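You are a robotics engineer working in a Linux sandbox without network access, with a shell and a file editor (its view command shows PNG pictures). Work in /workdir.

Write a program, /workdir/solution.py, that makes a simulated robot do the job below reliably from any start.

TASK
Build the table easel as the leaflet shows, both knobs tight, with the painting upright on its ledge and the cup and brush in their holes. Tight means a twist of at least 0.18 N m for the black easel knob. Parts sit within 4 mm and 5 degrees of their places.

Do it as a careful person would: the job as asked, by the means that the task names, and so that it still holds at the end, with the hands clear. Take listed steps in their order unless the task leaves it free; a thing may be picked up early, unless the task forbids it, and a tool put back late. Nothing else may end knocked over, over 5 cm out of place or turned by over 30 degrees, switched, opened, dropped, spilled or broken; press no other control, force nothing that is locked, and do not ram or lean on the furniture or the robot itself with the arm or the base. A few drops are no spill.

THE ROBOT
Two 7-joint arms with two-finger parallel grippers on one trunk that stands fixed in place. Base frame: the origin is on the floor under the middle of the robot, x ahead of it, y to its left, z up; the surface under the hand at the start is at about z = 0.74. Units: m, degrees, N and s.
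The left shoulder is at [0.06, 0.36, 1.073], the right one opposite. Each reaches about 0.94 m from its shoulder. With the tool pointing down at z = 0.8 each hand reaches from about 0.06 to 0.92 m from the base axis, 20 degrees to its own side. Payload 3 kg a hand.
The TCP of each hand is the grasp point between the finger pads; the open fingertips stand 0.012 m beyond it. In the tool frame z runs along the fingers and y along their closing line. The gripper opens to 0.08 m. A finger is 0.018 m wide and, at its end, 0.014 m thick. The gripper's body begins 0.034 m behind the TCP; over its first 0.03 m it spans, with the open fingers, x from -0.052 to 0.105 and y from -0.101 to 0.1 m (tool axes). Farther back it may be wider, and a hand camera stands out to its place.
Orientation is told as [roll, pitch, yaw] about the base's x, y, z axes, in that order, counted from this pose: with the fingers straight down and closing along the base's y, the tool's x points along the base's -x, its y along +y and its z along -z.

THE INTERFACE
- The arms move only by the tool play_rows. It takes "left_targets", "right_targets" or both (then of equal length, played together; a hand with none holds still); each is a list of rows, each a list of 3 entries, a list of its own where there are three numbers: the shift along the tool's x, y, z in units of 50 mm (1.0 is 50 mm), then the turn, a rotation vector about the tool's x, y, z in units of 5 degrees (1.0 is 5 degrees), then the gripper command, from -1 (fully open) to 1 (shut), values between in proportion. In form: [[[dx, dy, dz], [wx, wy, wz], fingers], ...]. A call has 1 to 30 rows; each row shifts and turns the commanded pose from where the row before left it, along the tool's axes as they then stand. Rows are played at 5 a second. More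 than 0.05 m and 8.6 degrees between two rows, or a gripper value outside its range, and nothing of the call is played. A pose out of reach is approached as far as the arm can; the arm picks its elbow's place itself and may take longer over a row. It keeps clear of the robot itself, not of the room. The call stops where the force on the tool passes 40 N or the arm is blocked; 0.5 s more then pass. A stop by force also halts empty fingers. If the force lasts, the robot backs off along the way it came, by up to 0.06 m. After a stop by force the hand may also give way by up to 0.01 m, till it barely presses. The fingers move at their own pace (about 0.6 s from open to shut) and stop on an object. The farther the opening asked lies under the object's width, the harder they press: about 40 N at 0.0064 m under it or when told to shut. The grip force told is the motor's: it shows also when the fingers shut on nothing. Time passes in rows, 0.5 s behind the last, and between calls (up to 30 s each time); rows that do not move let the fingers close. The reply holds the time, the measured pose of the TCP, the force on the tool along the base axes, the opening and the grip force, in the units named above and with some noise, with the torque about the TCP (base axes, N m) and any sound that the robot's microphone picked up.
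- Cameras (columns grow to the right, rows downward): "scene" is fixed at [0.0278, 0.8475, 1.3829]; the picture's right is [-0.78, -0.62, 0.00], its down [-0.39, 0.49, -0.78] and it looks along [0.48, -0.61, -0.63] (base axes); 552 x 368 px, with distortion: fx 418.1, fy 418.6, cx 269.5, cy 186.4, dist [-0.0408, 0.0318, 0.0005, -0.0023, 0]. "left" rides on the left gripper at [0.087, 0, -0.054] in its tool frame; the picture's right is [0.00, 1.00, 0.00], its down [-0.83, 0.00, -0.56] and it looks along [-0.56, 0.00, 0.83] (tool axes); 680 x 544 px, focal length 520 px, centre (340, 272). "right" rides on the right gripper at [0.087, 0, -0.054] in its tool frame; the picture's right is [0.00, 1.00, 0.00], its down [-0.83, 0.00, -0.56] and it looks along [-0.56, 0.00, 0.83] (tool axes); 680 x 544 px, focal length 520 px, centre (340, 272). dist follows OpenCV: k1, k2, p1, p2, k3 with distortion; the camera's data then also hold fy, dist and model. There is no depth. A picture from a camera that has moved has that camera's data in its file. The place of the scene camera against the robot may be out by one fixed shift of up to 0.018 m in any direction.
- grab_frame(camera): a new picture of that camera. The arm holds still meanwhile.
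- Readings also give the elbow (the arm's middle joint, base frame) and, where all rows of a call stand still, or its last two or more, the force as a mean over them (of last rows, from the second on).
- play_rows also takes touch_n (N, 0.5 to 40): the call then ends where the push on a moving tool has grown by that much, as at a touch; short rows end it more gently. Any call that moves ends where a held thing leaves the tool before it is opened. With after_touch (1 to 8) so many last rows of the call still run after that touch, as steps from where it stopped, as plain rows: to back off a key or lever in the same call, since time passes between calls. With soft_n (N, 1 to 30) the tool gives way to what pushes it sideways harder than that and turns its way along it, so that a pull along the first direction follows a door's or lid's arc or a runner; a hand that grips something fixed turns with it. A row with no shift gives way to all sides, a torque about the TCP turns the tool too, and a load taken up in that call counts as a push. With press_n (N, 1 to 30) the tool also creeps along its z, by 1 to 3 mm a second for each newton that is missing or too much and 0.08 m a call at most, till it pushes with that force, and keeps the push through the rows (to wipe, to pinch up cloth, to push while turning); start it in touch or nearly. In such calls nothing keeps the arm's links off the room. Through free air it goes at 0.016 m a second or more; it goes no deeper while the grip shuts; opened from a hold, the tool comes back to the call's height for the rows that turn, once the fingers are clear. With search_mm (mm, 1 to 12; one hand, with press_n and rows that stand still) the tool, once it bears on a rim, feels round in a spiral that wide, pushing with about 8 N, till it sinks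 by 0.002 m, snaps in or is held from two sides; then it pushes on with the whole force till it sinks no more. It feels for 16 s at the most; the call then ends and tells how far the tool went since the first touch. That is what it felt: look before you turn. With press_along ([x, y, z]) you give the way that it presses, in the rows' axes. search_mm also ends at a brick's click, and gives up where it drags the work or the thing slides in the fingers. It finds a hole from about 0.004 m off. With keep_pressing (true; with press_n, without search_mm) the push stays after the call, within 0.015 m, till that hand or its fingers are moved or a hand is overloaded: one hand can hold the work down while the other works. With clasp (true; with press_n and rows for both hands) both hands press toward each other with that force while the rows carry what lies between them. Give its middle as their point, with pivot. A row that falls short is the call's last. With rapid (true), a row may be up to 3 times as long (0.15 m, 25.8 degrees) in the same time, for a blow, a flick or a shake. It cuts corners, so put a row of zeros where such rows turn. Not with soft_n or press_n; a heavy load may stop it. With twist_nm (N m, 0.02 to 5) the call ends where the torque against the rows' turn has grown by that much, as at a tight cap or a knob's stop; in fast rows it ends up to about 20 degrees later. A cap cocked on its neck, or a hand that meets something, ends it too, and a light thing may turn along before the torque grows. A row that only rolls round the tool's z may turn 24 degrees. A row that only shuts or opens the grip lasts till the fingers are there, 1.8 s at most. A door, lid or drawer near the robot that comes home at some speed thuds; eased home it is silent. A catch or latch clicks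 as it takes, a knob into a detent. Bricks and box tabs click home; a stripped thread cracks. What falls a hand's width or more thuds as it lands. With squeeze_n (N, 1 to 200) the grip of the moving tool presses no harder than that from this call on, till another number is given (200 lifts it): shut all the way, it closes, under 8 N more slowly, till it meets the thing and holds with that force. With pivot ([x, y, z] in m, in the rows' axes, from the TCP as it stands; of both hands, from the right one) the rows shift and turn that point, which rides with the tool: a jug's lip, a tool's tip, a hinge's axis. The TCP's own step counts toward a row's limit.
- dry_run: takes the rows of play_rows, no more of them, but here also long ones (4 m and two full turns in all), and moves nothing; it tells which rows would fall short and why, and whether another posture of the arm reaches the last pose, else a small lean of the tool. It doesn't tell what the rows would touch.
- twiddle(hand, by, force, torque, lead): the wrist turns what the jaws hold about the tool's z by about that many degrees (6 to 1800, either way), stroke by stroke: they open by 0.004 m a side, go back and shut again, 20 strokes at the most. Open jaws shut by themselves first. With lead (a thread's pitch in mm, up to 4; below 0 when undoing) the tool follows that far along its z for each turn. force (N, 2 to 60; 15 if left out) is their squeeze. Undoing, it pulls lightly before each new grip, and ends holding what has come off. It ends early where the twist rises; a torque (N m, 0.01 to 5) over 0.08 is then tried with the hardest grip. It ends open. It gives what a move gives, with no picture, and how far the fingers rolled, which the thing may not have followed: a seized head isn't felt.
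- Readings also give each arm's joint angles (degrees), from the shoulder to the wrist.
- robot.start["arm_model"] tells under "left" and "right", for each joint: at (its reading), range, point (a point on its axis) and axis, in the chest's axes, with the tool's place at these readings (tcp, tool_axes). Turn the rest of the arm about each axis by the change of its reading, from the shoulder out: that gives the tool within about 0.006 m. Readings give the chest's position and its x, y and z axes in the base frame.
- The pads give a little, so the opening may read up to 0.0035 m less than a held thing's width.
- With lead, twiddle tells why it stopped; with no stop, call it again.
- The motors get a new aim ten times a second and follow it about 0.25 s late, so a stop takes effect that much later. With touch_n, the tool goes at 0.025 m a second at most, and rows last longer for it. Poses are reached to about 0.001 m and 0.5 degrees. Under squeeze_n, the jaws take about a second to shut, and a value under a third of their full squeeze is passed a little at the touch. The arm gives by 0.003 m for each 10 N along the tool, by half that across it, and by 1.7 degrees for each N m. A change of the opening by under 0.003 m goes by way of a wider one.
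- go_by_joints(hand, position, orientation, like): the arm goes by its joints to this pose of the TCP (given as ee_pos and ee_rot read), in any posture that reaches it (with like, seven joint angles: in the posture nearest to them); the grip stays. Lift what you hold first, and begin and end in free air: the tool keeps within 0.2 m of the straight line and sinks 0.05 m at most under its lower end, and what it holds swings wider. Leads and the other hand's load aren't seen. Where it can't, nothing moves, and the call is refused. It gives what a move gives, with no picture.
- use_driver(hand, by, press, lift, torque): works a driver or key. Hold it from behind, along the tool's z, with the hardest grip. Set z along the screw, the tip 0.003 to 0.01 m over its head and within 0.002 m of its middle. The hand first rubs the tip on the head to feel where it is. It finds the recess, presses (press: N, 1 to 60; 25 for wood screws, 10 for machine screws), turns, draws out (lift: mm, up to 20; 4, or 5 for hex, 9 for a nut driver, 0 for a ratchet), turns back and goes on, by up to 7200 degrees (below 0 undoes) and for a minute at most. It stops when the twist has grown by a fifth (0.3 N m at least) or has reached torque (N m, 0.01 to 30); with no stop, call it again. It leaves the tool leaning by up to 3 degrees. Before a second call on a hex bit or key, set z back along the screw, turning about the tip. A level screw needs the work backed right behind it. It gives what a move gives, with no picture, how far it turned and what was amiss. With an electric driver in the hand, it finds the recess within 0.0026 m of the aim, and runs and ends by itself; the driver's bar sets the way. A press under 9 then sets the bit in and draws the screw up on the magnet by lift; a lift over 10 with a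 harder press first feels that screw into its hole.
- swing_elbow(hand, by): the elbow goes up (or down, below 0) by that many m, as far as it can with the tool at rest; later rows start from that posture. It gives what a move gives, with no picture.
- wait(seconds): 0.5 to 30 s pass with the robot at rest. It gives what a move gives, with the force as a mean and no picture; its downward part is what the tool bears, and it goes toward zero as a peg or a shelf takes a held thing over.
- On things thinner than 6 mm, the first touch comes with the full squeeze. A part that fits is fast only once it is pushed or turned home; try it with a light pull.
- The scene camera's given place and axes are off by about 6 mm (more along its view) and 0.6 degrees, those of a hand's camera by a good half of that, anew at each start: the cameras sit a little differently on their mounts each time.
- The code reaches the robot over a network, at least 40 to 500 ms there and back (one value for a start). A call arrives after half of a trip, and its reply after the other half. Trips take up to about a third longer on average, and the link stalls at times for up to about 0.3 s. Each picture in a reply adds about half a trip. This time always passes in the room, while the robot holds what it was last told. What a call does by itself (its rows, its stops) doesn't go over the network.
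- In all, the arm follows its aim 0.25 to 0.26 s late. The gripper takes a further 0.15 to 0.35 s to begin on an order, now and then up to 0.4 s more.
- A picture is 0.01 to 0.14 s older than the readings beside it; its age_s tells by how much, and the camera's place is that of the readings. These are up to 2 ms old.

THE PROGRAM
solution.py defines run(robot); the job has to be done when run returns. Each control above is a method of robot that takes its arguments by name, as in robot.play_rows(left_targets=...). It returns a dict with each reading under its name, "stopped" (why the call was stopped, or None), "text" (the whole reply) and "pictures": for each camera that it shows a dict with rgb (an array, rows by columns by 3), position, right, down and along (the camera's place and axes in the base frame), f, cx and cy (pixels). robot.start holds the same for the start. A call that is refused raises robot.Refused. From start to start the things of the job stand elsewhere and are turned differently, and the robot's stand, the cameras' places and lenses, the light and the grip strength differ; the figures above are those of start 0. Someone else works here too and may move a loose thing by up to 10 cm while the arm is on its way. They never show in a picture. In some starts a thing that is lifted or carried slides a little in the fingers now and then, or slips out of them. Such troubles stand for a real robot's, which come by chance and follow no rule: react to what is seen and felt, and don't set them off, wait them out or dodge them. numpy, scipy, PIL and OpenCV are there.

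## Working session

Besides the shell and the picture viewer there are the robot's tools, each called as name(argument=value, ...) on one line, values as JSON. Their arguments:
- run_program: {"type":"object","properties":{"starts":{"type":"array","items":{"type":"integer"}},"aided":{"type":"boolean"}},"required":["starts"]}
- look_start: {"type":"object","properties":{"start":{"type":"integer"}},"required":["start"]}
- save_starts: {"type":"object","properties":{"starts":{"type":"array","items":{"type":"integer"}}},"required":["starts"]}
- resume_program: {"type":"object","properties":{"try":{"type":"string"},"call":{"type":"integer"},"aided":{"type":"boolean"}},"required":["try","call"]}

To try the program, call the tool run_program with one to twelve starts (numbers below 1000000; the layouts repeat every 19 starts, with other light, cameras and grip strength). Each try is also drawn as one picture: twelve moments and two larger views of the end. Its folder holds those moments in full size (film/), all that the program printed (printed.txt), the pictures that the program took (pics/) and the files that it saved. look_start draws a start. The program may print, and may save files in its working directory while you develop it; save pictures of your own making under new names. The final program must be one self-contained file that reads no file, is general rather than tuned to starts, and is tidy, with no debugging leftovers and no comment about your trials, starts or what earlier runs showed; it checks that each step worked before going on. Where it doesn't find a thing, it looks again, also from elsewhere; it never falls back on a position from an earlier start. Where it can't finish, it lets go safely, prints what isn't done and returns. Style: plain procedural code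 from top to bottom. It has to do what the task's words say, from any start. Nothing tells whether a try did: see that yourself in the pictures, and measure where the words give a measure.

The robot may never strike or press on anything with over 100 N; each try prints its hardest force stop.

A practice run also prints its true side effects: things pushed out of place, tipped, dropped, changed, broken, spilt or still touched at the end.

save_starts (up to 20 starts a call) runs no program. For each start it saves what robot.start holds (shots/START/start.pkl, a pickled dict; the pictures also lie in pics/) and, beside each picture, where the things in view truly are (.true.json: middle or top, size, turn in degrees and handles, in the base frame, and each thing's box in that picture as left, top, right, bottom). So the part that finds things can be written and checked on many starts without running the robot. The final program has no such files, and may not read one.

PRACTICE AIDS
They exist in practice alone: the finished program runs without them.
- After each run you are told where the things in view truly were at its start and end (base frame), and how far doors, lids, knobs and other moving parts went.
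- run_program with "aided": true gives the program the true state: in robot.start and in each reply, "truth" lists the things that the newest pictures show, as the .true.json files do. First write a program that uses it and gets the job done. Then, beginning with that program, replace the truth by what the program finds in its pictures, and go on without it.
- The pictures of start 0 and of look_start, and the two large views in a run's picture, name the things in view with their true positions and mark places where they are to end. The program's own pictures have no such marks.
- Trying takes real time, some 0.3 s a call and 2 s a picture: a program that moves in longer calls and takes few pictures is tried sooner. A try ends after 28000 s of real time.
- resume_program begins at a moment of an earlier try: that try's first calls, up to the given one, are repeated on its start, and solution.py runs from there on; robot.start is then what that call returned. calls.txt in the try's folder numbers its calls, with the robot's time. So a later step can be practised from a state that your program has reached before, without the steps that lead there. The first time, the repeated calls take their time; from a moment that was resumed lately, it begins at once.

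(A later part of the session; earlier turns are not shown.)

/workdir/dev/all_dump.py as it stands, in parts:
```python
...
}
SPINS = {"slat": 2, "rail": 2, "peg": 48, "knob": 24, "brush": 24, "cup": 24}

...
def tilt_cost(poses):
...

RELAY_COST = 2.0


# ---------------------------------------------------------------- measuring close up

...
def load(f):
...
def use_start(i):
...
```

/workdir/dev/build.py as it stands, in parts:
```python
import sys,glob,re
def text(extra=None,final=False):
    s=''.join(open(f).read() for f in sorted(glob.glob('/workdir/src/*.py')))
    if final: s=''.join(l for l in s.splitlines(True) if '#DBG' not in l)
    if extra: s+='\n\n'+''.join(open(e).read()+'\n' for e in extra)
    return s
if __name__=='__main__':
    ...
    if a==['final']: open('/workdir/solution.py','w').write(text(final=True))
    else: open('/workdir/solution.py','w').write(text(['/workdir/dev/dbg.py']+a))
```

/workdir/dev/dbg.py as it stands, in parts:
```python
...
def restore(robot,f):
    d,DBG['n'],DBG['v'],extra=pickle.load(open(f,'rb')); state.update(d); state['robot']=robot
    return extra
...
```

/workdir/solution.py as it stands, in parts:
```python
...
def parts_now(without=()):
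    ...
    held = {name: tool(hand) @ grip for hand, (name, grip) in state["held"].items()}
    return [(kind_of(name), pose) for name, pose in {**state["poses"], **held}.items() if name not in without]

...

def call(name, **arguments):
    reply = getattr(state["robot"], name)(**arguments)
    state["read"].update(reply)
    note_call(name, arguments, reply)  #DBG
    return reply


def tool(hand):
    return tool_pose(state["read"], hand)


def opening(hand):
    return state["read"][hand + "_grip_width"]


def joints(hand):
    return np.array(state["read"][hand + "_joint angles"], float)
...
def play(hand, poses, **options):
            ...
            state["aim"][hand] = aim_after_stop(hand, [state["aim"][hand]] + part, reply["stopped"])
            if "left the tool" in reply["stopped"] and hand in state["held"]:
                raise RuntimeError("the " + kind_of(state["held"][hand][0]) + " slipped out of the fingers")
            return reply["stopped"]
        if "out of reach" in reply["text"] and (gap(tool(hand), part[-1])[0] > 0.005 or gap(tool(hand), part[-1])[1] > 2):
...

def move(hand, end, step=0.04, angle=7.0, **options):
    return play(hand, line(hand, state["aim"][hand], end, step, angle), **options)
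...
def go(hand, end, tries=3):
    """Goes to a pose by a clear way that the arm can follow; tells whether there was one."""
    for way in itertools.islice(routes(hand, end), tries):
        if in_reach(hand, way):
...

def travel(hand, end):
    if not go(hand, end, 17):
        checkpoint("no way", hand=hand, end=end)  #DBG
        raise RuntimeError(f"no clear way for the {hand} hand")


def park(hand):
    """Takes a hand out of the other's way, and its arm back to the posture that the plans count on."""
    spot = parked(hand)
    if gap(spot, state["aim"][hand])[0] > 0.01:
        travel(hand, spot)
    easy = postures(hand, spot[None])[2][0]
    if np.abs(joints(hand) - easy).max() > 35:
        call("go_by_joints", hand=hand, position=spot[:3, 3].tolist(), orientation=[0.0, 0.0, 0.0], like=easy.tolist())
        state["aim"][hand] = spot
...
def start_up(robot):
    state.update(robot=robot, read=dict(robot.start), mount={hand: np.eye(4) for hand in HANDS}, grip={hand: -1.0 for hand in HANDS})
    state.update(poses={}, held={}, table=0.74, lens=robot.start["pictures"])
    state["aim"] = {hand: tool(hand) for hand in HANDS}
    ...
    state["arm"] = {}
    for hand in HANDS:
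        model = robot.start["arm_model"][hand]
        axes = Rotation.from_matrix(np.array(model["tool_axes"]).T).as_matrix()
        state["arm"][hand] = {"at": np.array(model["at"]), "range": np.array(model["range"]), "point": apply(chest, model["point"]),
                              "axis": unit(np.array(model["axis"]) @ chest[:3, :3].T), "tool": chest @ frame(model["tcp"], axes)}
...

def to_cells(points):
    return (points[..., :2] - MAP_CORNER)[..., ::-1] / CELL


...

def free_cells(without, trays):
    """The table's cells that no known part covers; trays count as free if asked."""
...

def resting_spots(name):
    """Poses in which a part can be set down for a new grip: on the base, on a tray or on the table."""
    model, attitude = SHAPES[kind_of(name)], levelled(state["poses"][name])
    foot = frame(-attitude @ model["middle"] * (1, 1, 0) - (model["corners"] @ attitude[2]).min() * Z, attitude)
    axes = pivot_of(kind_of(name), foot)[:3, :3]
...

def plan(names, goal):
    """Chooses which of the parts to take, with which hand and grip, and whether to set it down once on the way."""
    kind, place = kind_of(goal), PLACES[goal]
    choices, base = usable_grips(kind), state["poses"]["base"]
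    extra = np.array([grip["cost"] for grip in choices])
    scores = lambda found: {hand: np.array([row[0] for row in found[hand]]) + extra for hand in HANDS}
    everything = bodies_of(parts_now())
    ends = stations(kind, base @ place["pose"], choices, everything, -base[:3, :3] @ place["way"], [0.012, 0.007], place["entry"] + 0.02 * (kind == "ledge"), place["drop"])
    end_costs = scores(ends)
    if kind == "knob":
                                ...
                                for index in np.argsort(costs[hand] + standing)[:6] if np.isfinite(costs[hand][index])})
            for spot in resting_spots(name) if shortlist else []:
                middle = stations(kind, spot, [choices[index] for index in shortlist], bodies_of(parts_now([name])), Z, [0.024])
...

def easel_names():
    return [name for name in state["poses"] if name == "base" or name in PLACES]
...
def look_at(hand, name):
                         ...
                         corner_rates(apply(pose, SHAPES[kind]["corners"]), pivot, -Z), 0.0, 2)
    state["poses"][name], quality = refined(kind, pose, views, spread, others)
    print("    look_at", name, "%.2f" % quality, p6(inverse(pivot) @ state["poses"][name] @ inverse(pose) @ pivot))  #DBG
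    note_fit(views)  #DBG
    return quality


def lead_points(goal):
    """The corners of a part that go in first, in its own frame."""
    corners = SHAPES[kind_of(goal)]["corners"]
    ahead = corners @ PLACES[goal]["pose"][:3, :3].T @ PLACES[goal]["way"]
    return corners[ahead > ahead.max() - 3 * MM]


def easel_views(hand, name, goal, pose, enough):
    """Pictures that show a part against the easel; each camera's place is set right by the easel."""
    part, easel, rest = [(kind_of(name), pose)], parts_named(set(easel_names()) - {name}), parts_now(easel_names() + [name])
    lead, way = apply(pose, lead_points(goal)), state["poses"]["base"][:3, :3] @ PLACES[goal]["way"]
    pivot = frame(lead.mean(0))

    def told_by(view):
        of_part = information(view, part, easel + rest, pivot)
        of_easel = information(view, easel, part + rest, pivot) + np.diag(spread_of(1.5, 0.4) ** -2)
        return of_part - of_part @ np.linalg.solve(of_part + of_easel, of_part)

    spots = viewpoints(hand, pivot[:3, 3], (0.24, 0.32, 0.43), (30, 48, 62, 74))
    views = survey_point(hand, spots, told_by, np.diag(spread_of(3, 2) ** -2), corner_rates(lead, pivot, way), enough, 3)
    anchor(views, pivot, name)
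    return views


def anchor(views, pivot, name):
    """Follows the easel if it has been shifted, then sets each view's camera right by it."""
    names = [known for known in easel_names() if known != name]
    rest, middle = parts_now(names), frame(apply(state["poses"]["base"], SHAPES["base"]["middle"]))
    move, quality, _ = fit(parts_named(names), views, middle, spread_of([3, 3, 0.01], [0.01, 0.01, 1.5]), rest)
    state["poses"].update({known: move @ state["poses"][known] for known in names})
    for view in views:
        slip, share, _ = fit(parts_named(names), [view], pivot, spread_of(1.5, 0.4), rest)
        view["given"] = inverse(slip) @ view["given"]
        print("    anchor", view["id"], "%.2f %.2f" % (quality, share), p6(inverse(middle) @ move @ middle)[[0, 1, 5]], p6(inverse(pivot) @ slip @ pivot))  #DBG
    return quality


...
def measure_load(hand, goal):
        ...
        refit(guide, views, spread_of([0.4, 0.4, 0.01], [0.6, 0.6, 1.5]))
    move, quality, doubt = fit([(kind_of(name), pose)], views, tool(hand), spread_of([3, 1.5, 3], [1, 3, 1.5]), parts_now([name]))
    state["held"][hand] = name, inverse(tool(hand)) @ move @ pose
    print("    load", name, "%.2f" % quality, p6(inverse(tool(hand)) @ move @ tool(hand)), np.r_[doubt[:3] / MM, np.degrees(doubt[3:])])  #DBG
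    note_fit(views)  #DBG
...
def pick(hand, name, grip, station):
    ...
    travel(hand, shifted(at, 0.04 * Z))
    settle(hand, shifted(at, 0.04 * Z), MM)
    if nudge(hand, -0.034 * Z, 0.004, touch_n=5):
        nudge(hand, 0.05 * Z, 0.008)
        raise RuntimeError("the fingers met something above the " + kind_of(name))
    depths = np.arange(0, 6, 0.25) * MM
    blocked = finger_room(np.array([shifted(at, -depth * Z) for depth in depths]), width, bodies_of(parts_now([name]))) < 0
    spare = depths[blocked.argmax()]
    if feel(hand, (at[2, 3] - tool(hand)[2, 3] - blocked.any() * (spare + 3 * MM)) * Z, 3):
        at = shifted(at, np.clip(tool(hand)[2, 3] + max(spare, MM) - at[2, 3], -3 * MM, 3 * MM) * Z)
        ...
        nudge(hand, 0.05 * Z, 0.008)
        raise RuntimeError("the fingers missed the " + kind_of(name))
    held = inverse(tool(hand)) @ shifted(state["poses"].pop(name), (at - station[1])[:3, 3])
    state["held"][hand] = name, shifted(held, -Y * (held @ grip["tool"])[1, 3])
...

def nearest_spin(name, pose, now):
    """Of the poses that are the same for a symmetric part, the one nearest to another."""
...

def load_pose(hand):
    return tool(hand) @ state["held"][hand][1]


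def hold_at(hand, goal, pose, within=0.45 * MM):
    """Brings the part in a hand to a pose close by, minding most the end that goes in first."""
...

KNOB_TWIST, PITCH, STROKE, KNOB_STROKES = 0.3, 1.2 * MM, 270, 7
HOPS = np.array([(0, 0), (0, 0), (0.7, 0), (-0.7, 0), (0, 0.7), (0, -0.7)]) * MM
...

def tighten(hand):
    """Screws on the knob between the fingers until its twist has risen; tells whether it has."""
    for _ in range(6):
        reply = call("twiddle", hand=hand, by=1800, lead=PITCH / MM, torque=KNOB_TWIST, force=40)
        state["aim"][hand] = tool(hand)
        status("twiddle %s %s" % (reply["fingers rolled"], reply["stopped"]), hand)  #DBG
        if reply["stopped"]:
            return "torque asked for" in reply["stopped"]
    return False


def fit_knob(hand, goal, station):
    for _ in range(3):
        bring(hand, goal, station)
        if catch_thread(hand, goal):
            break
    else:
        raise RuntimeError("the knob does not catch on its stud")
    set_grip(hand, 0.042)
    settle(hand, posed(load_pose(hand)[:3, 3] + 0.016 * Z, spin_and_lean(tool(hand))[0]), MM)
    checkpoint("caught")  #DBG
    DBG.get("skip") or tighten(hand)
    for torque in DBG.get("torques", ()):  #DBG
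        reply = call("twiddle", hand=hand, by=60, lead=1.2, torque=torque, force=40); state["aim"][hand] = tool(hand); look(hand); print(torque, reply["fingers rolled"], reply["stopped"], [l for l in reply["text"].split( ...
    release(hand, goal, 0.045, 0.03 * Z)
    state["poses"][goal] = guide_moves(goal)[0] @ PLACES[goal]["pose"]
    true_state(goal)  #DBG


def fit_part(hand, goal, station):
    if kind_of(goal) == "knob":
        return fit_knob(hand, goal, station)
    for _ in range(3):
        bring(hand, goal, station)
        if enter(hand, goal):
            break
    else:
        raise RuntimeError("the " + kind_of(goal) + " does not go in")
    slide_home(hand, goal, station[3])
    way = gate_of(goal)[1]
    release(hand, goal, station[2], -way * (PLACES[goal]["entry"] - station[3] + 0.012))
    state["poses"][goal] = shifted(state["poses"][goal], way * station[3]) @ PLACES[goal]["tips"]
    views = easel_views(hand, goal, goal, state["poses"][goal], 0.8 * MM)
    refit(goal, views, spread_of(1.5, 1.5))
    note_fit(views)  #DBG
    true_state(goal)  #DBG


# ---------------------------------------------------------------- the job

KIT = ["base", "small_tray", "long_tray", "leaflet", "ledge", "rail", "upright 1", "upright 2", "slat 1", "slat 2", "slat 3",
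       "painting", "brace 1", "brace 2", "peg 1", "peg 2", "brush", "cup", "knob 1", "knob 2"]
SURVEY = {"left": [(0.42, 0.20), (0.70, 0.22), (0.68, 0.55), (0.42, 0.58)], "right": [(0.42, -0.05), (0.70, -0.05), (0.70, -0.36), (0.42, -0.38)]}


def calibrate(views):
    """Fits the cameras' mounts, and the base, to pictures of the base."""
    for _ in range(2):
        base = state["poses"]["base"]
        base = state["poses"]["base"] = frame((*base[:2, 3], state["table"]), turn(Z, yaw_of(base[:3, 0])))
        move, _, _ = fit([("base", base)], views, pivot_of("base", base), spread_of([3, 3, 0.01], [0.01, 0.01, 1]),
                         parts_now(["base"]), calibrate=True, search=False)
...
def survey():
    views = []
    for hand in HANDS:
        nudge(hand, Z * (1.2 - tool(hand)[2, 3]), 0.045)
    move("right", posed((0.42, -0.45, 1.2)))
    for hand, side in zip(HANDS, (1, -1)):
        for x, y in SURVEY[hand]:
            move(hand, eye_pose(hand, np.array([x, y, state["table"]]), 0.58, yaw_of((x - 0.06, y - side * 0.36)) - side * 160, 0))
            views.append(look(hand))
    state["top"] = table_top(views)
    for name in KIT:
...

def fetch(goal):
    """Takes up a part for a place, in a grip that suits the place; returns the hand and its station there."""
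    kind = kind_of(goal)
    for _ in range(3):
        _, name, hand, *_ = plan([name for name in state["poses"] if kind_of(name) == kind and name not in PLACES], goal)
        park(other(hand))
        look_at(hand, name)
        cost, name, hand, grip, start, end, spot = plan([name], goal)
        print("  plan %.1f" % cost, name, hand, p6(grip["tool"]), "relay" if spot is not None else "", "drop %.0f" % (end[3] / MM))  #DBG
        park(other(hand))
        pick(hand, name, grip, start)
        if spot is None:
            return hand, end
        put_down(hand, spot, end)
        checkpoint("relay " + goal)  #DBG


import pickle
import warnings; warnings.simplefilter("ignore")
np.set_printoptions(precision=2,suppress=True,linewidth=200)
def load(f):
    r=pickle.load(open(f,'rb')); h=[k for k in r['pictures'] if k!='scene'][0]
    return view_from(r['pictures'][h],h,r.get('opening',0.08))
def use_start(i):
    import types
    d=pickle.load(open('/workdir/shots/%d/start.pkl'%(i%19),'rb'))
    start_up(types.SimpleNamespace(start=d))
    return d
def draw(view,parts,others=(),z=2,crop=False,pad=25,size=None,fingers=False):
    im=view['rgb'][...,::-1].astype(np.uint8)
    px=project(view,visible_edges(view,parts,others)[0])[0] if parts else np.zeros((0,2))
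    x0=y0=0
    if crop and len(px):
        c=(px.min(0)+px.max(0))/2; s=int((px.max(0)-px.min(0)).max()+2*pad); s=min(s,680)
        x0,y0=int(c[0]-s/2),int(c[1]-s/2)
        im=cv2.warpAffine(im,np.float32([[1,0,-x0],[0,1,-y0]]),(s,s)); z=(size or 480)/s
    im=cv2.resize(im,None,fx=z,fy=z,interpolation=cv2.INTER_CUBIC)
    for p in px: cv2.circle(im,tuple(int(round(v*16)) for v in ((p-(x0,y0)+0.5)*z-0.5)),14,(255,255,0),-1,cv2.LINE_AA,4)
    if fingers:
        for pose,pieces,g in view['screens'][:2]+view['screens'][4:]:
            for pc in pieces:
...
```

```bash
cd /workdir/dev; python3 - <<'E'
from ed import *
redef('40','call','''
def call(name, **arguments):
    """Gives the robot an order, and notices when a held part has left the fingers."""
    reply = getattr(state["robot"], name)(**arguments)
    state["read"].update(reply)
    note_call(name, arguments, reply)  #DBG
    for hand, (part, _) in list(state["held"].items()):
        gone = hand + "_targets" in arguments and "left the tool" in (reply["stopped"] or "")
        if state["grip"][hand] == 1 and (gone or opening(hand) < 0.6 * state["bite"][hand]):
            state["aim"].update({moved: tool(moved) for moved in HANDS if reply.get("stopped") and moved + "_targets" in arguments})
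            state["poses"][part] = load_pose(hand)
            state["missing"].add(part)
            del state["held"][hand]
            raise RuntimeError(f"the {kind_of(part)} slipped out of the fingers")
    return reply
''')
sub('40','''            if "left the tool" in reply["stopped"] and hand in state["held"]:
                raise RuntimeError("the " + kind_of(state["held"][hand][0]) + " slipped out of the fingers")
''','')
sub('80','''def load_pose(hand):
    return tool(hand) @ state["held"][hand][1]


''','')
sub('40','def opening(hand):','''def load_pose(hand):
    return tool(hand) @ state["held"][hand][1]


def opening(hand):''')
sub('40','poses={}, held={}, table','poses={}, held={}, bite={}, missing=set(), table')
sub('35','if name not in without]','if name not in without and name not in state["missing"]]')
redef('40','line','''
def line(hand, start, end, step=0.048, angle=8.2):
    """Poses from start (left out) to end; the tool spins the way round that the wrist allows."""
    (spin0, lean0), (spin1, lean1) = spin_and_lean(start), spin_and_lean(end)
    spin = wrist_roll(hand, end)[0] - wrist_roll(hand, start)[0]
    spin = wrap(spin1 - spin0) if abs(spin) > 340 else spin
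    shift = end[:3, 3] - start[:3, 3]
    at = lambda t: posed(start[:3, 3] + t * shift, spin0 + t * spin, lean0 + t * (lean1 - lean0))
    rate = max(100 * gap(at(t), at(t + 0.01))[1] for t in (0, 0.5, 0.99))
    count = int(np.ceil(max(np.linalg.norm(shift) / step, rate / angle, 1e-6)))
    return [at(t) for t in np.arange(1, count + 1) / count]
''')
sub('40','def move(hand, end, step=0.04, angle=7.0, **options)','def move(hand, end, step=0.048, angle=8.2, **options)')
sub('40','''    for way in itertools.islice(routes(hand, end), tries):''','''    distance, angle = gap(tool(hand), state["aim"][hand])
    if distance > 5 * MM or angle > 2:
        print("    RESYNC", hand, distance, angle)  #DBG
        state["aim"][hand] = tool(hand)
    for way in itertools.islice(routes(hand, end), tries):''')
redef('40','travel','''
def travel(hand, end):
    """Goes to a pose, if need be by way of the hand's parking place and with the other hand out of the way."""
    if go(hand, end, 8):
        return
    checkpoint("detour", hand=hand, end=end)  #DBG
    if other(hand) not in state["held"]:
        park(other(hand))
    if not go(hand, end, 4):
        park(hand)
        if not go(hand, end, 17):
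            checkpoint("no way", hand=hand, end=end)  #DBG
            raise RuntimeError(f"there is no clear way for the {hand} hand")
''')
sub('40','''    if gap(spot, state["aim"][hand])[0] > 0.01:
        travel(hand, spot)
''','''    if gap(spot, state["aim"][hand])[0] > 0.01 and not go(hand, spot, 17):
        checkpoint("no way", hand=hand, end=spot)  #DBG
        raise RuntimeError(f"there is no clear way back for the {hand} hand")
''')

# ---- search for fallen or moved things
redef('50','search','''
def search(name, views, within=None, fallen=False):
    """Looks for a thing on the table, or within an outline; returns its pose and how well it matches."""
    kind = kind_of(name)
    without = [name] + [part for part in state["poses"] if name == "base" and part in PLACES]
    others = [part for part in parts_now(without) if "tray" not in part[0]]
    allowed = free_cells(without, ("tray",) * (RESTS[kind][0]["support"] > 0) + ("base",) * fallen)
    if within is not None:
        allowed &= outline_mask(to_cells(within), allowed.shape)
    lyings = RESTS[kind] + [{**lying, "rotation": rotation, "support": support, "loose": (8, 8), "turns": 2, "tries": 2}
                            for lying in RESTS[kind] for rotation in FALLEN.get(kind, []) * fallen for support in (4 * MM, 18 * MM)]
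    results = [(0.0, None)]
    for lying in lyings if allowed.any() else []:
        spread = spread_of([3, 3, 4 if lying["support"] else 0.5], [*lying["loose"], 2.5])
        for score, pose in guesses(kind, lying, views, allowed):
            if score > 0.1 and (kind != "painting" or flower_share(pose, views) >= 0):
                pose, quality = refined(kind, pose, views, spread, others)
                results.append((quality * score ** 0.5, pose))
                print("   ", name, round(float(score), 2), round(quality, 2), p6(pose)) if DBG.get("verbose") else 0  #DBG
    value, pose = max(results, key=lambda result: result[0])
    return pose, value
''')
redef('50','free_cells','''
def free_cells(without, supports):
    """The table's cells that no known thing covers, other than these kinds of supports."""
    allowed = state["top"].copy()
    for kind, pose in parts_now(without):
        if not kind.endswith(supports):
            allowed[outline_mask(to_cells(apply(pose, SHAPES[kind]["corners"])), allowed.shape) > 0] = 0
    return allowed
''')
sub('50','''

def to_cells(''','''
# The attitudes in which a part comes to rest after a fall.
FALLEN = {
    "upright": [turn(Y, -90) @ turn(Z, angle) for angle in (0, 90, 180, 270)],
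    "brace": [turn(Y, 90), turn(Y, -90)],
    "peg": [turn(Y, 90), np.eye(3)],
    "ledge": [turn(X, angle) for angle in (0, -90, 90, 180)],
    "slat": [turn(X, 90)],
    "rail": [np.eye(3), turn(X, 90)],
    "knob": [turn(X, angle) for angle in (0, 90, 180)],
    "painting": [turn(X, 90), turn(X, -90)],
    "brush": [turn(Y, 90)],
    "cup": [turn(X, angle) for angle in (0, 90, 180)],
}


def to_cells(''')

sub('70','''    state["poses"][name], quality = refined(kind, pose, views, spread, others)
    print("    look_at", name, "%.2f" % quality, p6(inverse(pivot) @ state["poses"][name] @ inverse(pose) @ pivot))  #DBG
    note_fit(views)  #DBG
    return quality
''','''    state["poses"][name], quality = refined(kind, pose, views, spread, others)
    print("    look_at", name, "%.2f" % quality, p6(inverse(pivot) @ state["poses"][name] @ inverse(pose) @ pivot))  #DBG
    note_fit(views)  #DBG
    expect(name, quality > 0.55)


def expect(name, seen):
    if not seen:
        state["missing"].add(name)
        raise RuntimeError(f"the {kind_of(name)} is not where it was")


def overview():
    """Pictures of the whole table from above."""
    views = []
    for hand, side in zip(HANDS, (1, -1)):
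        park(other(hand))
        for x, y in SURVEY[hand]:
            if go(hand, eye_pose(hand, np.array([x, y, state["table"]]), 0.58, yaw_of((x - 0.06, y - side * 0.36)) - side * 160, 0)):
                views.append(look(hand))
    return views


def views_round(point):
    """Pictures of a spot on the table from three sides."""
    hand = "left" if point[1] > 0.1 else "right"
    hand = other(hand) if hand in state["held"] else hand
    park(other(hand))
    spots, views = viewpoints(hand, np.array([*point[:2], state["table"]]), (0.45,), (22,)), []
    while spots and len(views) < 3:
        eyes = [(spot @ state["bracket"][hand])[:3, 3] for _, spot in spots]
        apart = [min([0.25] + [np.linalg.norm(eye - view["given"][:3, 3]) for view in views]) for eye in eyes]
        _, spot = spots.pop(np.argmax(np.array(apart) - [0.03 * cost for cost, _ in spots]))
        if go(hand, spot):
            views.append(look(hand))
    return views


def find(name):
    """Looks for a thing that has fallen or been moved: round its last place, then all over the table."""
    last = state["poses"][name]
    for wide in (False, True):
        views = overview() if wide else views_round(apply(last, SHAPES[kind_of(name)]["middle"]))
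        pose, value = search(name, views, fallen=True) if views else (None, 0)
        print("    find", name, "%.2f" % value, None if pose is None else p6(pose), tz(kind_of(name)))  #DBG
        if value > 0.4:
            for part in easel_names() if name == "base" else [name]:
                state["poses"][part] = pose @ inverse(last) @ state["poses"][part]
            state["missing"].remove(name)
            note_fit(views)  #DBG
            return
    raise RuntimeError(f"the {kind_of(name)} is not to be found")
''')
sub('70','''    state["poses"].update({known: move @ state["poses"][known] for known in names})
''','''    print("    easel %.2f" % quality) if quality < 0.55 else 0  #DBG
    expect("base", quality > 0.4)
    state["poses"].update({known: move @ state["poses"][known] for known in names})
''')
sub('70','''p6(inverse(pivot) @ slip @ pivot))  #DBG
    return quality
''','''p6(inverse(pivot) @ slip @ pivot))  #DBG
''')
sub('70','''    move, quality, doubt = fit([(kind_of(name), pose)], views, tool(hand), spread_of([3, 1.5, 3], [1, 3, 1.5]), parts_now([name]))
    state["held"][hand] = name, inverse(tool(hand)) @ move @ pose
''','''    best = 0.0
    for tip, sink in itertools.product((0, 7, -7, 14, -14, 22, -22), (0, 8 * MM)):
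        slide = shifted(tool(hand) @ frame(rotation=turn(Y, tip)), -sink * Z) @ inverse(tool(hand))
        move, quality, doubt = fit([(kind_of(name), slide @ pose)], views, tool(hand), spread_of([3, 1.5, 3], [1, 3, 1.5]), parts_now([name]))
        if quality > best:
            best, state["held"][hand] = quality, (name, inverse(tool(hand)) @ move @ slide @ pose)
        print("    slide", tip, sink, "%.2f" % quality) if best <= 0.7 or tip or sink else 0  #DBG
        if best > 0.7:
            break
    move, quality = load_pose(hand) @ inverse(pose), best  #DBG
''')
sub('70','''    note_fit(views)  #DBG
    return quality


def measure_knob''','''    note_fit(views)  #DBG


def measure_knob''')

# ---- pick: a last look
sub('80','''    settle(hand, shifted(at, 0.04 * Z), MM)
    if nudge(hand, -0.034 * Z, 0.004, touch_n=5):
        nudge(hand, 0.05 * Z, 0.008)
        raise RuntimeError("the fingers met something above the " + kind_of(name))
''','''    settle(hand, shifted(at, 0.04 * Z), MM)
    pose, quality = refined(kind_of(name), state["poses"][name], [look(hand)], spread_of(1.5, 1.5), parts_now([name]))
    print("    last look %.2f" % quality, (apply(pose, SHAPES[kind_of(name)]["middle"]) - apply(state["poses"][name], SHAPES[kind_of(name)]["middle"])) / MM)  #DBG
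    expect(name, quality > 0.4)
    if nudge(hand, -0.034 * Z, 0.004, touch_n=5):
        nudge(hand, 0.05 * Z, 0.008)
        expect(name, False)
''')
sub('80','''        raise RuntimeError("the fingers missed the " + kind_of(name))
''','''        expect(name, False)
    state["bite"][hand] = opening(hand)
''')
sub('80','KNOB_TWIST, PITCH, STROKE, KNOB_STROKES = 0.3,','KNOB_TWIST, PITCH, STROKE, KNOB_STROKES = 0.35,')
redef('80','tighten','''
def tighten(hand):
    """Turns the knob on until a new grip no longer moves it before the twist has risen; tells whether it is tight."""
    for _ in range(8):
        reply = call("twiddle", hand=hand, by=1800, lead=PITCH / MM, torque=KNOB_TWIST, force=40)
        state["aim"][hand] = tool(hand)
        status("twiddle %s %s" % (reply["fingers rolled"], reply["stopped"]), hand)  #DBG
        if "torque asked for" in (reply["stopped"] or "") and abs(reply["fingers rolled"]) < 20:
            return True
    return False
''')
redef('80','fit_knob','''
def fit_knob(hand, goal, station):
    bring(hand, goal, station)
    if not catch_thread(hand, goal):
        raise RuntimeError("the knob does not catch on its stud")
    centre = load_pose(hand)[:3, 3]
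    release(hand, goal, 0.042, 0 * Z)
    settle(hand, posed(centre + 0.016 * Z, spin_and_lean(tool(hand))[0]), MM)
    checkpoint("caught")  #DBG
    run_down(hand)
    tight = tighten(hand)
    set_grip(hand, 0.045)
    nudge(hand, 0.03 * Z, 0.01)
    state["poses"][goal] = guide_moves(goal)[0] @ PLACES[goal]["pose"]
    if not tight:
        raise RuntimeError("the knob does not get tight")
''')
redef('80','fit_part','''
def fit_part(hand, goal, station):
    bring(hand, goal, station)
    if not enter(hand, goal):
        raise RuntimeError(f"the {kind_of(goal)} does not go in")
    slide_home(hand, goal, station[3])
    way = gate_of(goal)[1]
    release(hand, goal, station[2], -way * (PLACES[goal]["entry"] - station[3] + 0.012))
    state["poses"][goal] = shifted(state["poses"][goal], way * station[3]) @ PLACES[goal]["tips"]


def misfit(goal):
    """How far (m) and by what angle (degrees) a part is seen to be off its place."""
    pose, model = state["poses"][goal], SHAPES[kind_of(goal)]
    wanted = nearest_spin(goal, state["poses"]["base"] @ PLACES[goal]["pose"] @ PLACES[goal]["tips"], pose)
    return np.linalg.norm(apply(pose, model["middle"]) - apply(wanted, model["middle"])), gap(pose, wanted)[1]


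def check_seat(hand, goal):
    """Looks whether a part sits in its place; if not, it counts as loose again."""
    views = easel_views(hand, goal, goal, state["poses"][goal], 0.8 * MM)
    quality = refit(goal, views, spread_of(1.5, 1.5))
    note_fit(views)  #DBG
    true_state(goal)  #DBG
    distance, angle = misfit(goal)
    print("    seat %.1f mm %.1f deg" % (distance / MM, angle))  #DBG
    if quality < 0.45 or distance > 5 * MM or angle > 6:
        state["poses"][goal + " astray"] = state["poses"].pop(goal)
        expect(goal + " astray", quality > 0.7)
        raise RuntimeError(f"the {kind_of(goal)} does not sit in its place")
    state["poses"][goal][2, 3] = (state["poses"]["base"] @ PLACES[goal]["pose"])[2, 3]
''')

redef('90','fetch','''
def fetch(goal):
    """Takes up a part for a place, in a grip that suits the place; returns the hand and its station there."""
    kind = kind_of(goal)
    for hand in list(state["held"]):
        station = end_stations(goal, [grip_now(hand)])[hand][0]
        if np.isfinite(station[0]):
            return hand, station
        set_aside(hand)
    for _ in range(4):
        _, name, hand, *_ = plan([name for name in state["poses"] if kind_of(name) == kind and name not in PLACES], goal)
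        park(other(hand))
        look_at(hand, name)
        cost, name, hand, grip, start, end, spot = plan([name], goal)
        print("  plan %.1f" % cost, name, hand, p6(grip["tool"]), "relay" if spot is not None else "", "drop %.0f" % (end[3] / MM))  #DBG
        if not np.isfinite(cost):
            break
        park(other(hand))
        pick(hand, name, grip, start)
        if spot is None:
            return hand, end
        put_down(hand, spot, end)
        checkpoint("relay " + goal)  #DBG
    raise RuntimeError(f"no grip takes the {kind} to its place")


def back_off():
    """After a mishap: opens the empty hands a little and takes both out of the way."""
    for hand in sorted(HANDS, key=lambda hand: hand in state["held"]):
        if hand not in state["held"]:
            set_grip(hand, min(0.08, opening(hand) + 0.01))
        if not go(hand, parked(hand)):
            nudge(hand, 0.05 * Z, 0.004, touch_n=8)
            park(hand)


def take_step(goal):
    """Puts one part in its place, and starts over after a mishap; tells whether it is done."""
    for _ in range(5):
        try:
            for name in sorted(state["missing"]):
                find(name)
            if goal not in state["poses"]:
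                hand, station = fetch(goal)
                (fit_knob if kind_of(goal) == "knob" else fit_part)(hand, goal, station)
                state["worker"] = hand
            check_seat(state["worker"], goal)
            checkpoint("done " + goal)  #DBG
            return True
        except (RuntimeError, state["robot"].Refused) as trouble:
            print(f"{goal}: {trouble}")
            checkpoint("trouble")  #DBG
            DBG["troubles"] = DBG.get("troubles", []) + [str(trouble)]  #DBG
            if DBG["troubles"][-3:] == [str(trouble)] * 3 or "no grip" in str(trouble) or "to be found" in str(trouble): return False  #DBG
            if "not go in" not in str(trouble) and "not catch" not in str(trouble):
                back_off()
    return False


def run(robot):
    start_up(robot)
    steps = list(PLACES)
    try:
        survey()
        checkpoint("survey")  #DBG
        while steps and take_step(steps[0]):
            steps.pop(0)
        for hand in list(state["held"]):
            set_aside(hand)
        back_off()
    except (RuntimeError, robot.Refused) as trouble:
        print("Stopped:", trouble)
    print("Not done: " + ", ".join(steps) if steps else "The easel is built.")
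''')
sub('90','''SURVEY = {"left": [(0.42, 0.20), (0.70, 0.22), (0.68, 0.55), (0.42, 0.58)], "right": [(0.42, -0.05), (0.70, -0.05), (0.70, -0.36), (0.42, -0.38)]}
''','')
sub('70','''def easel_names():''','''SURVEY = {"left": [(0.42, 0.20), (0.70, 0.22), (0.68, 0.55), (0.42, 0.58)], "right": [(0.42, -0.05), (0.70, -0.05), (0.70, -0.36), (0.42, -0.38)]}


def easel_names():''')
sub('90','''    views = []
    for hand in HANDS:
        nudge(hand, Z * (1.2 - tool(hand)[2, 3]), 0.045)
    move("right", posed((0.42, -0.45, 1.2)))
    for hand, side in zip(HANDS, (1, -1)):
        for x, y in SURVEY[hand]:
            move(hand, eye_pose(hand, np.array([x, y, state["table"]]), 0.58, yaw_of((x - 0.06, y - side * 0.36)) - side * 160, 0))
            views.append(look(hand))
''','''    for hand in HANDS:
        nudge(hand, Z * (1.2 - tool(hand)[2, 3]), 0.045)
    views = overview()
''')
sub('60','''def plan(names, goal):''','''def end_stations(goal, choices):
    place, base = PLACES[goal], state["poses"]["base"]
    return stations(kind_of(goal), base @ place["pose"], choices, bodies_of(parts_now([name for name, _ in state["held"].values()])),
                    -base[:3, :3] @ place["way"], [0.012, 0.007], place["entry"] + 0.02 * (kind_of(goal) == "ledge"), place["drop"])


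def grip_now(hand):
    return {"tool": inverse(state["held"][hand][1]), "width": state["bite"][hand] + 0.5 * MM, "cost": 0.0}


def plan(names, goal):''')
sub('60','''    kind, place = kind_of(goal), PLACES[goal]
    choices, base = usable_grips(kind), state["poses"]["base"]
''','''    kind = kind_of(goal)
    choices = usable_grips(kind)
''')
sub('60','''    everything = bodies_of(parts_now())
    ends = stations(kind, base @ place["pose"], choices, everything, -base[:3, :3] @ place["way"], [0.012, 0.007], place["entry"] + 0.02 * (kind == "ledge"), place["drop"])
''','''    ends = end_stations(goal, choices)
''')
sub('60','''def resting_spots(name):
    """Poses in which a part can be set down for a new grip: on the base, on a tray or on the table."""
    model, attitude = SHAPES[kind_of(name)], levelled(state["poses"][name])
''','''def resting_spots(name, attitude):
    """Poses in which a part can be set down for a new grip: on the base, on a tray or on the table."""
    model = SHAPES[kind_of(name)]
''')
sub('60','resting_spots(name) if','resting_spots(name, levelled(state["poses"][name])) if')
sub('80','''def nearest_spin(''','''def set_aside(hand):
    """Lays the part in a hand down in a free spot."""
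    name, grip = state["held"][hand][0], grip_now(hand)
    attitudes = [lying["rotation"] for lying in RESTS[kind_of(name)][:kind_of(name) not in ("brush", "painting")]] + FALLEN[kind_of(name)]
    for attitude in attitudes:
        options = [(stations(kind_of(name), spot, [grip], bodies_of(parts_now([name])), Z, [0.024])[hand][0], spot) for spot in resting_spots(name, attitude)]
        station, spot = min(options, key=lambda option: option[0][0], default=((np.inf,), None))
        if np.isfinite(station[0]):
            return put_down(hand, spot, station)
    nudge(hand, (state["table"] - tool(hand)[2, 3]) * Z, 0.004, touch_n=3)
    release(hand, name, min(0.08, opening(hand) + 0.02), 0.05 * Z)
    state["missing"].add(name)


def nearest_spin(''')
E
cat > x_a.py <<'E'
def steps(goals):
    for goal in goals:
        if not take_step(goal): print('GAVE UP',goal); return
E
python3 - <<'E'
import re
s=open('/workdir/dev/dbg.py').read()
s=s.replace("state.update(d); state['robot']=robot","state.update(bite={h:d['read'][h+'_grip_width'] for h in HANDS},missing=set()); state.update(d); state['robot']=robot")
open('/workdir/dev/dbg.py','w').write(s)
E
cd /workdir; python3 dev/build.py dev/x_a.py; python3 -m pyflakes solution.py 2>&1 | head; cd dev; export OMP_NUM_THREADS=1 OPENBLAS_NUM_THREADS=1; timeout 300 python3 t_plan.py 2
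```

```text
python3.13: No module named pyflakes
start 2 [451. 138.  -5.]
  upright l  | 2.7 l 1@[  8   0 178] w24 pick 0.8/t30 put 1.4/t60
  upright r  FAIL ends {'left': (0.5), 'right': (0.5)}[{'left': (2.2), 'right': inf}]
  brace lef  | 6.3 l 1@[ 0 14 24] w10 pick 0.0/t10 put 0.0/t10 | 4.3 l 1@[ 0 33 17] w10 pick 0.3/t29 put 3.7/t29
  brace rig  | 3.5 l 0@[ 0 20 19] w10 pick 0.0/t10 put 0.0/t10 | 1.4 l 0@[ 0 33 17] w10 pick 0.5/t34 put 0.8/t34
  peg left   | 5.0 r 0@[ 10   0 -17] w14 pick 2.3/t20 put 2.3/t30
  peg right  | 4.2 l 1@[ 10   0 -19] w14 pick 3.1/t28 put 0.6/t40
  ledge pla  | 4.0 l e@[  0 -43  26] w6 pick 2.3/t0 put 0.2/t0
  slat low   | 3.5 l 2@[-15   0  39] w6 pick 0.2/t20 put 3.3/t20 drop36
  slat midd  | 3.9 r 1@[71  0 36] w6 pick 0.4/t20 put 0.2/t20 | 0.3 r 1@[-15   0  39] w6 pick 0.2/t20 put 0.2/t20
  slat high  | 3.6 r 0@[-71   0  36] w6 pick 0.4/t20 put 0.2/t20 | 0.0 r 0@[-15   0  33] w6 pick 0.0/t0 put 0.0/t0
  rail plac  | 0.0 r l@[-20   0  15] w28 pick 0.0/t1 put 0.0/t0
  knob left  | 0.2 r 1@[ 0  0 15] w27 pick 0.2/t15 put 0.0/t0
  knob righ  | 5.0 r 0@[ 0  0 17] w27 pick 1.8/t19 put 0.2/t20 | 0.0 l 0@[ 0  0 15] w27 pick 0.0/t0 put 0.0/t0
  painting   | 0.0 r g@[  0   0 154] w4 pick 0.0/t0 put 0.0/t4
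  brush pla  | 0.0 r h@[  0   0 124] w8 pick 0.0/t0 put 0.0/t0
  cup place  | 0.7 r p@[ 0  0 32] w40 pick 0.2/t20 put 0.5/t20
  93 s
```

```bash
cd /workdir/dev; export OMP_NUM_THREADS=1 OPENBLAS_NUM_THREADS=1; cat > t_p2.py <<'E'
from env import *
i=2
use_start(i); state['poses'],_,state['top']=pickle.load(open(f'found{i}.pkl','rb'))
P=state['poses']
for n,p in P.items():
    k=kind_of(n); low=apply(p,SHAPES[k]['corners'])[:,2].min()
    lv=[0.74] if k in('base','small_tray','long_tray','leaflet') else [0.746] if k in('slat','brace','peg','brush','painting') else [0.752] if k=='upright' else [0.74,0.746,0.752]
    p[2,3]+=min(lv,key=lambda z:abs(z-(low-0.002)))-low
print({n:p6(p) for n,p in P.items() if 'upr' in n})
del P['upright 1']; P['upright left']=P['base']@PLACES['upright left']['pose']
r=plan(['upright 0'],'upright right')
ch=DBG['choices']
for k,g in enumerate(ch):
    a=[DBG['starts']['upright 0'][h][k][0] for h in HANDS]; b=[DBG['ends'][h][k][0] for h in HANDS]
    if np.isfinite(a+b).any(): print(k,p6(g['tool']),np.array(a),np.array(b))
sp=resting_spots('upright 0',levelled(P['upright 0'])); print(len(sp)); print([p6(s)[[0,1,2,5]] for s in sp[:5]])
E
python3 t_p2.py | cut -c1-250
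```

```text
{'upright 0': array([319.32, 500.94, 762.37, 107.43, -89.7 ,  72.66]), 'upright 1': array([319.29, 553.  , 762.17, -95.79, -89.69, -84.15])}
0 [  0.   0. 178. 180. -42. 180.] [inf inf] [inf 0.7]
1 [  0.   0. 178. 180.  42.   0.] [inf inf] [ inf 2.26]
2 [  0.   0. 178. 180. -50. 180.] [inf inf] [ inf 1.34]
4 [  0.   0. 178. 180. -60. 180.] [inf inf] [inf 5.6]
6 [  4.   0. 178. 180. -35. 180.] [inf inf] [3.21 0.49]
7 [  4.   0. 178. 180.  35.   0.] [inf inf] [3.21 0.83]
8 [  4.   0. 178. 180. -42. 180.] [inf inf] [inf 0.7]
9 [  4.   0. 178. 180.  42.   0.] [inf inf] [ inf 2.33]
10 [  4.   0. 178. 180. -50. 180.] [inf inf] [ inf 1.35]
14 [  8.   0. 178. 180. -35. 180.] [inf inf] [ inf 0.49]
15 [  8.   0. 178. 180.  35.   0.] [inf inf] [ inf 0.87]
16 [  8.   0. 178. 180. -42. 180.] [inf inf] [inf 0.7]
17 [  8.   0. 178. 180.  42.   0.] [inf inf] [ inf 2.41]
18 [  8.   0. 178. 180. -50. 180.] [inf inf] [ inf 1.35]
23 [  0.   0. 105. 180.  90.   0.] [3.19  inf] [inf inf]
25 [  4.   0. 105. 180.  90.   0.] [2.42  inf] [inf inf]
27 [  8.   0. 105. 180.  90.   0.] [2.21  inf] [inf inf]
28 [  0.   0. 178. 180.  42. 180.] [inf inf] [0.71  inf]
29 [  0.   0. 178. 180. -42.   0.] [inf inf] [0.71  inf]
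30 [  0.   0. 178. 180.  50. 180.] [inf inf] [ 1. inf]
31 [  0.   0. 178. 180. -50.   0.] [inf inf] [ 1. inf]
32 [  0.   0. 178. 180.  60. 180.] [inf inf] [1.44  inf]
33 [  0.   0. 178. 180. -60.   0.] [inf inf] [1.44  inf]
34 [ -4.   0. 178. 180.  42. 180.] [inf inf] [0.71  inf]
35 [ -4.   0. 178. 180. -42.   0.] [inf inf] [0.71  inf]
36 [ -4.   0. 178. 180.  50. 180.] [inf inf] [ 1. inf]
37 [ -4.   0. 178. 180. -50.   0.] [inf inf] [ 1. inf]
38 [ -4.   0. 178. 180.  60. 180.] [inf inf] [1.44  inf]
39 [ -4.   0. 178. 180. -60.   0.] [inf inf] [1.44  inf]
40 [ -8.   0. 178. 180.  35. 180.] [inf inf] [0.49  inf]
41 [ -8.   0. 178. 180. -35.   0.] [inf inf] [0.49  inf]
42 [ -8.   0. 178. 180.  42. 180.] [inf inf] [0.71  inf]
43 [ -8.   0. 178. 180. -42.   0.] [inf inf] [0.71  inf]
44 [ -8.   0. 178. 180.  50. 180.] [inf inf] [ 1. inf]
45 [ -8.   0. 178. 180. -50.   0.] [inf inf] [ 1. inf]
46 [ -8.   0. 178. 180.  60. 180.] [inf inf] [1.44  inf]
47 [ -8.   0. 178. 180. -60.   0.] [inf inf] [1.44  inf]
54 [  0.   0. 178. 180. -42.  90.] [inf inf] [0.71  inf]
55 [  0.   0. 178. 180.  42. -90.] [inf inf] [0.71  inf]
56 [  0.   0. 178. 180. -50.  90.] [inf inf] [ 1. inf]
57 [  0.   0. 178. 180.  50. -90.] [inf inf] [ 1. inf]
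58 [  0.   0. 178. 180. -60.  90.] [inf inf] [1.44  inf]
59 [  0.   0. 178. 180.  60. -90.] [inf inf] [1.44  inf]
60 [  0.  -4. 178. 180. -35.  90.] [inf inf] [0.49  inf]
61 [  0.  -4. 178. 180.  35. -90.] [inf inf] [0.49  inf]
62 [  0.  -4. 178. 180. -42.  90.] [inf inf] [0.71  inf]
63 [  0.  -4. 178. 180.  42. -90.] [inf inf] [0.71  inf]
64 [  0.  -4. 178. 180. -50.  90.] [inf inf] [ 1. inf]
65 [  0.  -4. 178. 180.  50. -90.] [inf inf] [ 1. inf]
66 [  0.  -4. 178. 180. -60.  90.] [inf inf] [1.44  inf]
67 [  0.  -4. 178. 180.  60. -90.] [inf inf] [1.44  inf]
68 [  0.  -8. 178. 180. -35.  90.] [inf inf] [0.49  inf]
69 [  0.  -8. 178. 180.  35. -90.] [inf inf] [0.49  inf]
70 [  0.  -8. 178. 180. -42.  90.] [inf inf] [0.71  inf]
71 [  0.  -8. 178. 180.  42. -90.] [inf inf] [0.71  inf]
72 [  0.  -8. 178. 180. -50.  90.] [inf inf] [ 1. inf]
73 [  0.  -8. 178. 180.  50. -90.] [inf inf] [ 1. inf]
74 [  0.  -8. 178. 180. -60.  90.] [inf inf] [1.44  inf]
75 [  0.  -8. 178. 180.  60. -90.] [inf inf] [1.44  inf]
82 [  0.   0. 178. 180.  42.  90.] [inf inf] [ inf 1.74]
83 [  0.   0. 178. 180. -42. -90.] [inf inf] [0.71  inf]
84 [  0.   0. 178. 180.  50.  90.] [inf inf] [ inf 1.47]
85 [  0.   0. 178. 180. -50. -90.] [inf inf] [ 1. inf]
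87 [  0.   0. 178. 180. -60. -90.] [inf inf] [1.44  inf]
88 [  0.   4. 178. 180.  35.  90.] [inf inf] [ inf 1.16]
89 [  0.   4. 178. 180. -35. -90.] [inf inf] [0.49  inf]
90 [  0.   4. 178. 180.  42.  90.] [inf inf] [inf 1.7]
91 [  0.   4. 178. 180. -42. -90.] [inf inf] [0.71  inf]
92 [  0.   4. 178. 180.  50.  90.] [inf inf] [ inf 1.43]
93 [  0.   4. 178. 180. -50. -90.] [inf inf] [ 1. inf]
95 [  0.   4. 178. 180. -60. -90.] [inf inf] [1.44  inf]
96 [  0.   8. 178. 180.  35.  90.] [inf inf] [ inf 1.16]
97 [  0.   8. 178. 180. -35. -90.] [inf inf] [0.49  inf]
98 [  0.   8. 178. 180.  42.  90.] [inf inf] [ inf 1.66]
99 [  0.   8. 178. 180. -42. -90.] [inf inf] [0.71  inf]
100 [  0.   8. 178. 180.  50.  90.] [inf inf] [ inf 1.38]
101 [  0.   8. 178. 180. -50. -90.] [inf inf] [ 1. inf]
103 [  0.   8. 178. 180. -60. -90.] [inf inf] [1.44  inf]
60
[array([371.5 ,  89.82, 776.23,   0.  ]), array([386.13,  35.59, 776.23,   0.  ]), array([425.91,  -4.06, 776.23,   0.  ]), array([534.41,  -3.87, 776.23,   0.  ]), array([574.06,  35.91, 776.23,   0.  ])]
```

```bash
cd /workdir/dev; export OMP_NUM_THREADS=1 OPENBLAS_NUM_THREADS=1; sed -i '/^for k,g in enumerate/,+2d' t_p2.py; cat >> t_p2.py <<'E'
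print(r[0])
idx=[23,25,27]+[k for k in range(len(ch)) if np.isfinite([DBG['ends'][h][k][0] for h in HANDS]).any() and k<48]
for s in sp[::4]:
    m=stations('upright',s,[ch[k] for k in idx],bodies_of(parts_now(['upright 0'])),Z,[0.024])
    print(p6(s)[:3],yaw_of(s[:3,2]).round(),[(h[0],k,round(float(row[0]),1)) for h in HANDS for k,row in zip(idx,m[h]) if np.isfinite(row[0])])
E
python3 t_p2.py | cut -c1-250
```

```text
{'upright 0': array([319.32, 500.94, 762.37, 107.43, -89.7 ,  72.66]), 'upright 1': array([319.29, 553.  , 762.17, -95.79, -89.69, -84.15])}
60
[array([371.5 ,  89.82, 776.23,   0.  ]), array([386.13,  35.59, 776.23,   0.  ]), array([425.91,  -4.06, 776.23,   0.  ]), array([534.41,  -3.87, 776.23,   0.  ]), array([574.06,  35.91, 776.23,   0.  ])]
inf
[371.5   89.82 776.23] 0.0 [('r', 25, 0.3), ('r', 27, 0.0)]
[574.06  35.91 776.23] 150.0 [('r', 25, 0.3), ('r', 27, 0.0)]
[425.59 183.87 776.23] -60.0 []
[465.91  55.94 776.23] 60.0 [('l', 25, 2.0), ('l', 27, 1.7), ('l', 4, 2.6), ('l', 15, 1.2), ('l', 17, 0.9), ('l', 18, 0.6), ('r', 25, 0.2), ('r', 27, 0.0)]
[628.5  150.18 776.23] -180.0 [('l', 25, 0.7), ('l', 27, 0.5), ('r', 25, 0.2), ('r', 27, 0.0)]
[465.59 243.87 776.23] -60.0 [('l', 25, 1.2), ('l', 27, 1.0), ('l', 17, 2.4), ('l', 18, 3.3), ('r', 18, 2.5)]
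[ 265.91 -164.06  760.35] 60.0 [('r', 23, 2.8), ('r', 25, 2.4), ('r', 27, 2.2)]
[600.18   1.5  750.  ] 90.0 []
[411.5  269.82 750.  ] 0.0 []
[600.18 161.5  750.  ] 90.0 [('l', 25, 1.1), ('l', 27, 0.7)]
[ 665.91 -324.06  750.  ] 60.0 [('r', 25, 1.5), ('r', 27, 1.2)]
[ 828.5  -229.82  750.  ] -180.0 [('r', 25, 0.4), ('r', 27, 0.1)]
[ 665.59 -136.13  750.  ] -60.0 [('r', 25, 1.1), ('r', 27, 0.8), ('r', 17, 3.4)]
[346.13  95.59 776.23] 30.0 [('l', 17, 1.8), ('l', 18, 0.6)]
[533.87 204.41 776.23] -150.0 [('r', 25, 1.0), ('r', 27, 0.7)]
```

```bash
cd /workdir/dev; python3 - <<'E'
from ed import *
redef('60','plan','''
def costs_of(found):
    return np.array([[row[0] for row in found[hand]] for hand in HANDS])


def relays(name, attitude, choices, starts, end_costs, breadth):
    """Ways to set a part down in an attitude, for a new grip, as options of plan."""
    kind, bodies, extra = kind_of(name), bodies_of(parts_now([name])), np.array([grip["cost"] for grip in choices])
    start_costs = costs_of(starts) + extra
    standing = tilt_cost(frame(rotation=attitude) @ np.array([grip["tool"] for grip in choices]))
    picks = [[k for costs in both + standing for k in np.argsort(costs)[:breadth] if np.isfinite(costs[k])] for both in (start_costs, end_costs)]
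    some, options = sorted(set(picks[0] + picks[1])), []
    for spot in resting_spots(name, attitude) if picks[0] else []:
        middle = stations(kind, spot, [choices[k] for k in some], bodies, Z, [0.024])
        there = costs_of(middle)
        onward = min((there + end_costs[:, some]).min(), 25 - 5 * attitude[2, 2] - np.isfinite(there).mean())
        total = start_costs[:, some] + there
        side, k = np.unravel_index(total.argmin(), total.shape)
        hand = HANDS[side]
        options.append((RELAY_COST + total.min() + onward, name, hand, choices[some[k]], starts[hand][some[k]], middle[hand][k], spot))
        if options[-1][0] < RELAY_COST + start_costs.min() + end_costs.min() + 1.5:
            break
    return options


def plan(names, goal):
    """Chooses which of the parts to take, with which hand and grip, and whether to set it down on the way.

    Gives the cost, the part, the hand, the grip, the stations at both ends, and the spot to set it down or None.
    """
    kind, choices = kind_of(goal), usable_grips(kind_of(goal))
    ends = end_stations(goal, choices)
    end_costs = costs_of(ends) + [grip["cost"] if kind != "knob" or grip["tool"][2, 2] < -0.99 else np.inf for grip in choices]
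    starts = {name: stations(kind, state["poses"][name], choices, bodies_of(parts_now([name])), Z, [0.024, 0.012]) for name in names}
    DBG["ends"], DBG["starts"], DBG["choices"] = ends, starts, choices  #DBG
    options = []
    for name in names:
        total = costs_of(starts[name]) + end_costs
        side, k = np.unravel_index(total.argmin(), total.shape)
        options.append((total.min(), name, HANDS[side], choices[k], starts[name][HANDS[side]][k], ends[HANDS[side]][k], None))
    name = min(names, key=lambda name: costs_of(starts[name]).min())
    attitudes = [levelled(state["poses"][name])] * 2 + [lying["rotation"] for lying in RESTS[kind][:1]] + FALLEN[kind]
    for round_number, attitude in enumerate(attitudes if kind not in ("brush", "painting") else []):
        fair = 12 if round_number else RELAY_COST + 0.5 + end_costs.min() + costs_of(starts[name]).min()
        if np.isfinite(end_costs).any() and min(option[0] for option in options) > fair:
            options += relays(name, attitude, choices, starts[name], end_costs, 20 if round_number else 5)
    return min(options, key=lambda option: option[0])
''')
sub('60','''

RELAY_COST = 2.0
''','')
sub('60','SPINS = {','RELAY_COST = 2.0\nSPINS = {')
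E
cat > x_s.py <<'E'
def run(robot):
    start_up(robot); survey(); checkpoint('survey')
E
cd /workdir; python3 dev/build.py dev/x_a.py dev/x_s.py; cd dev; export OMP_NUM_THREADS=1 OPENBLAS_NUM_THREADS=1; (python3 t_plan.py 0 1 2 3 4 5 > o1.txt 2>&1 &); (python3 t_plan.py 7 8 10 13 14 18 > o2.txt 2>&1 &)
```

```text
(no output)
```

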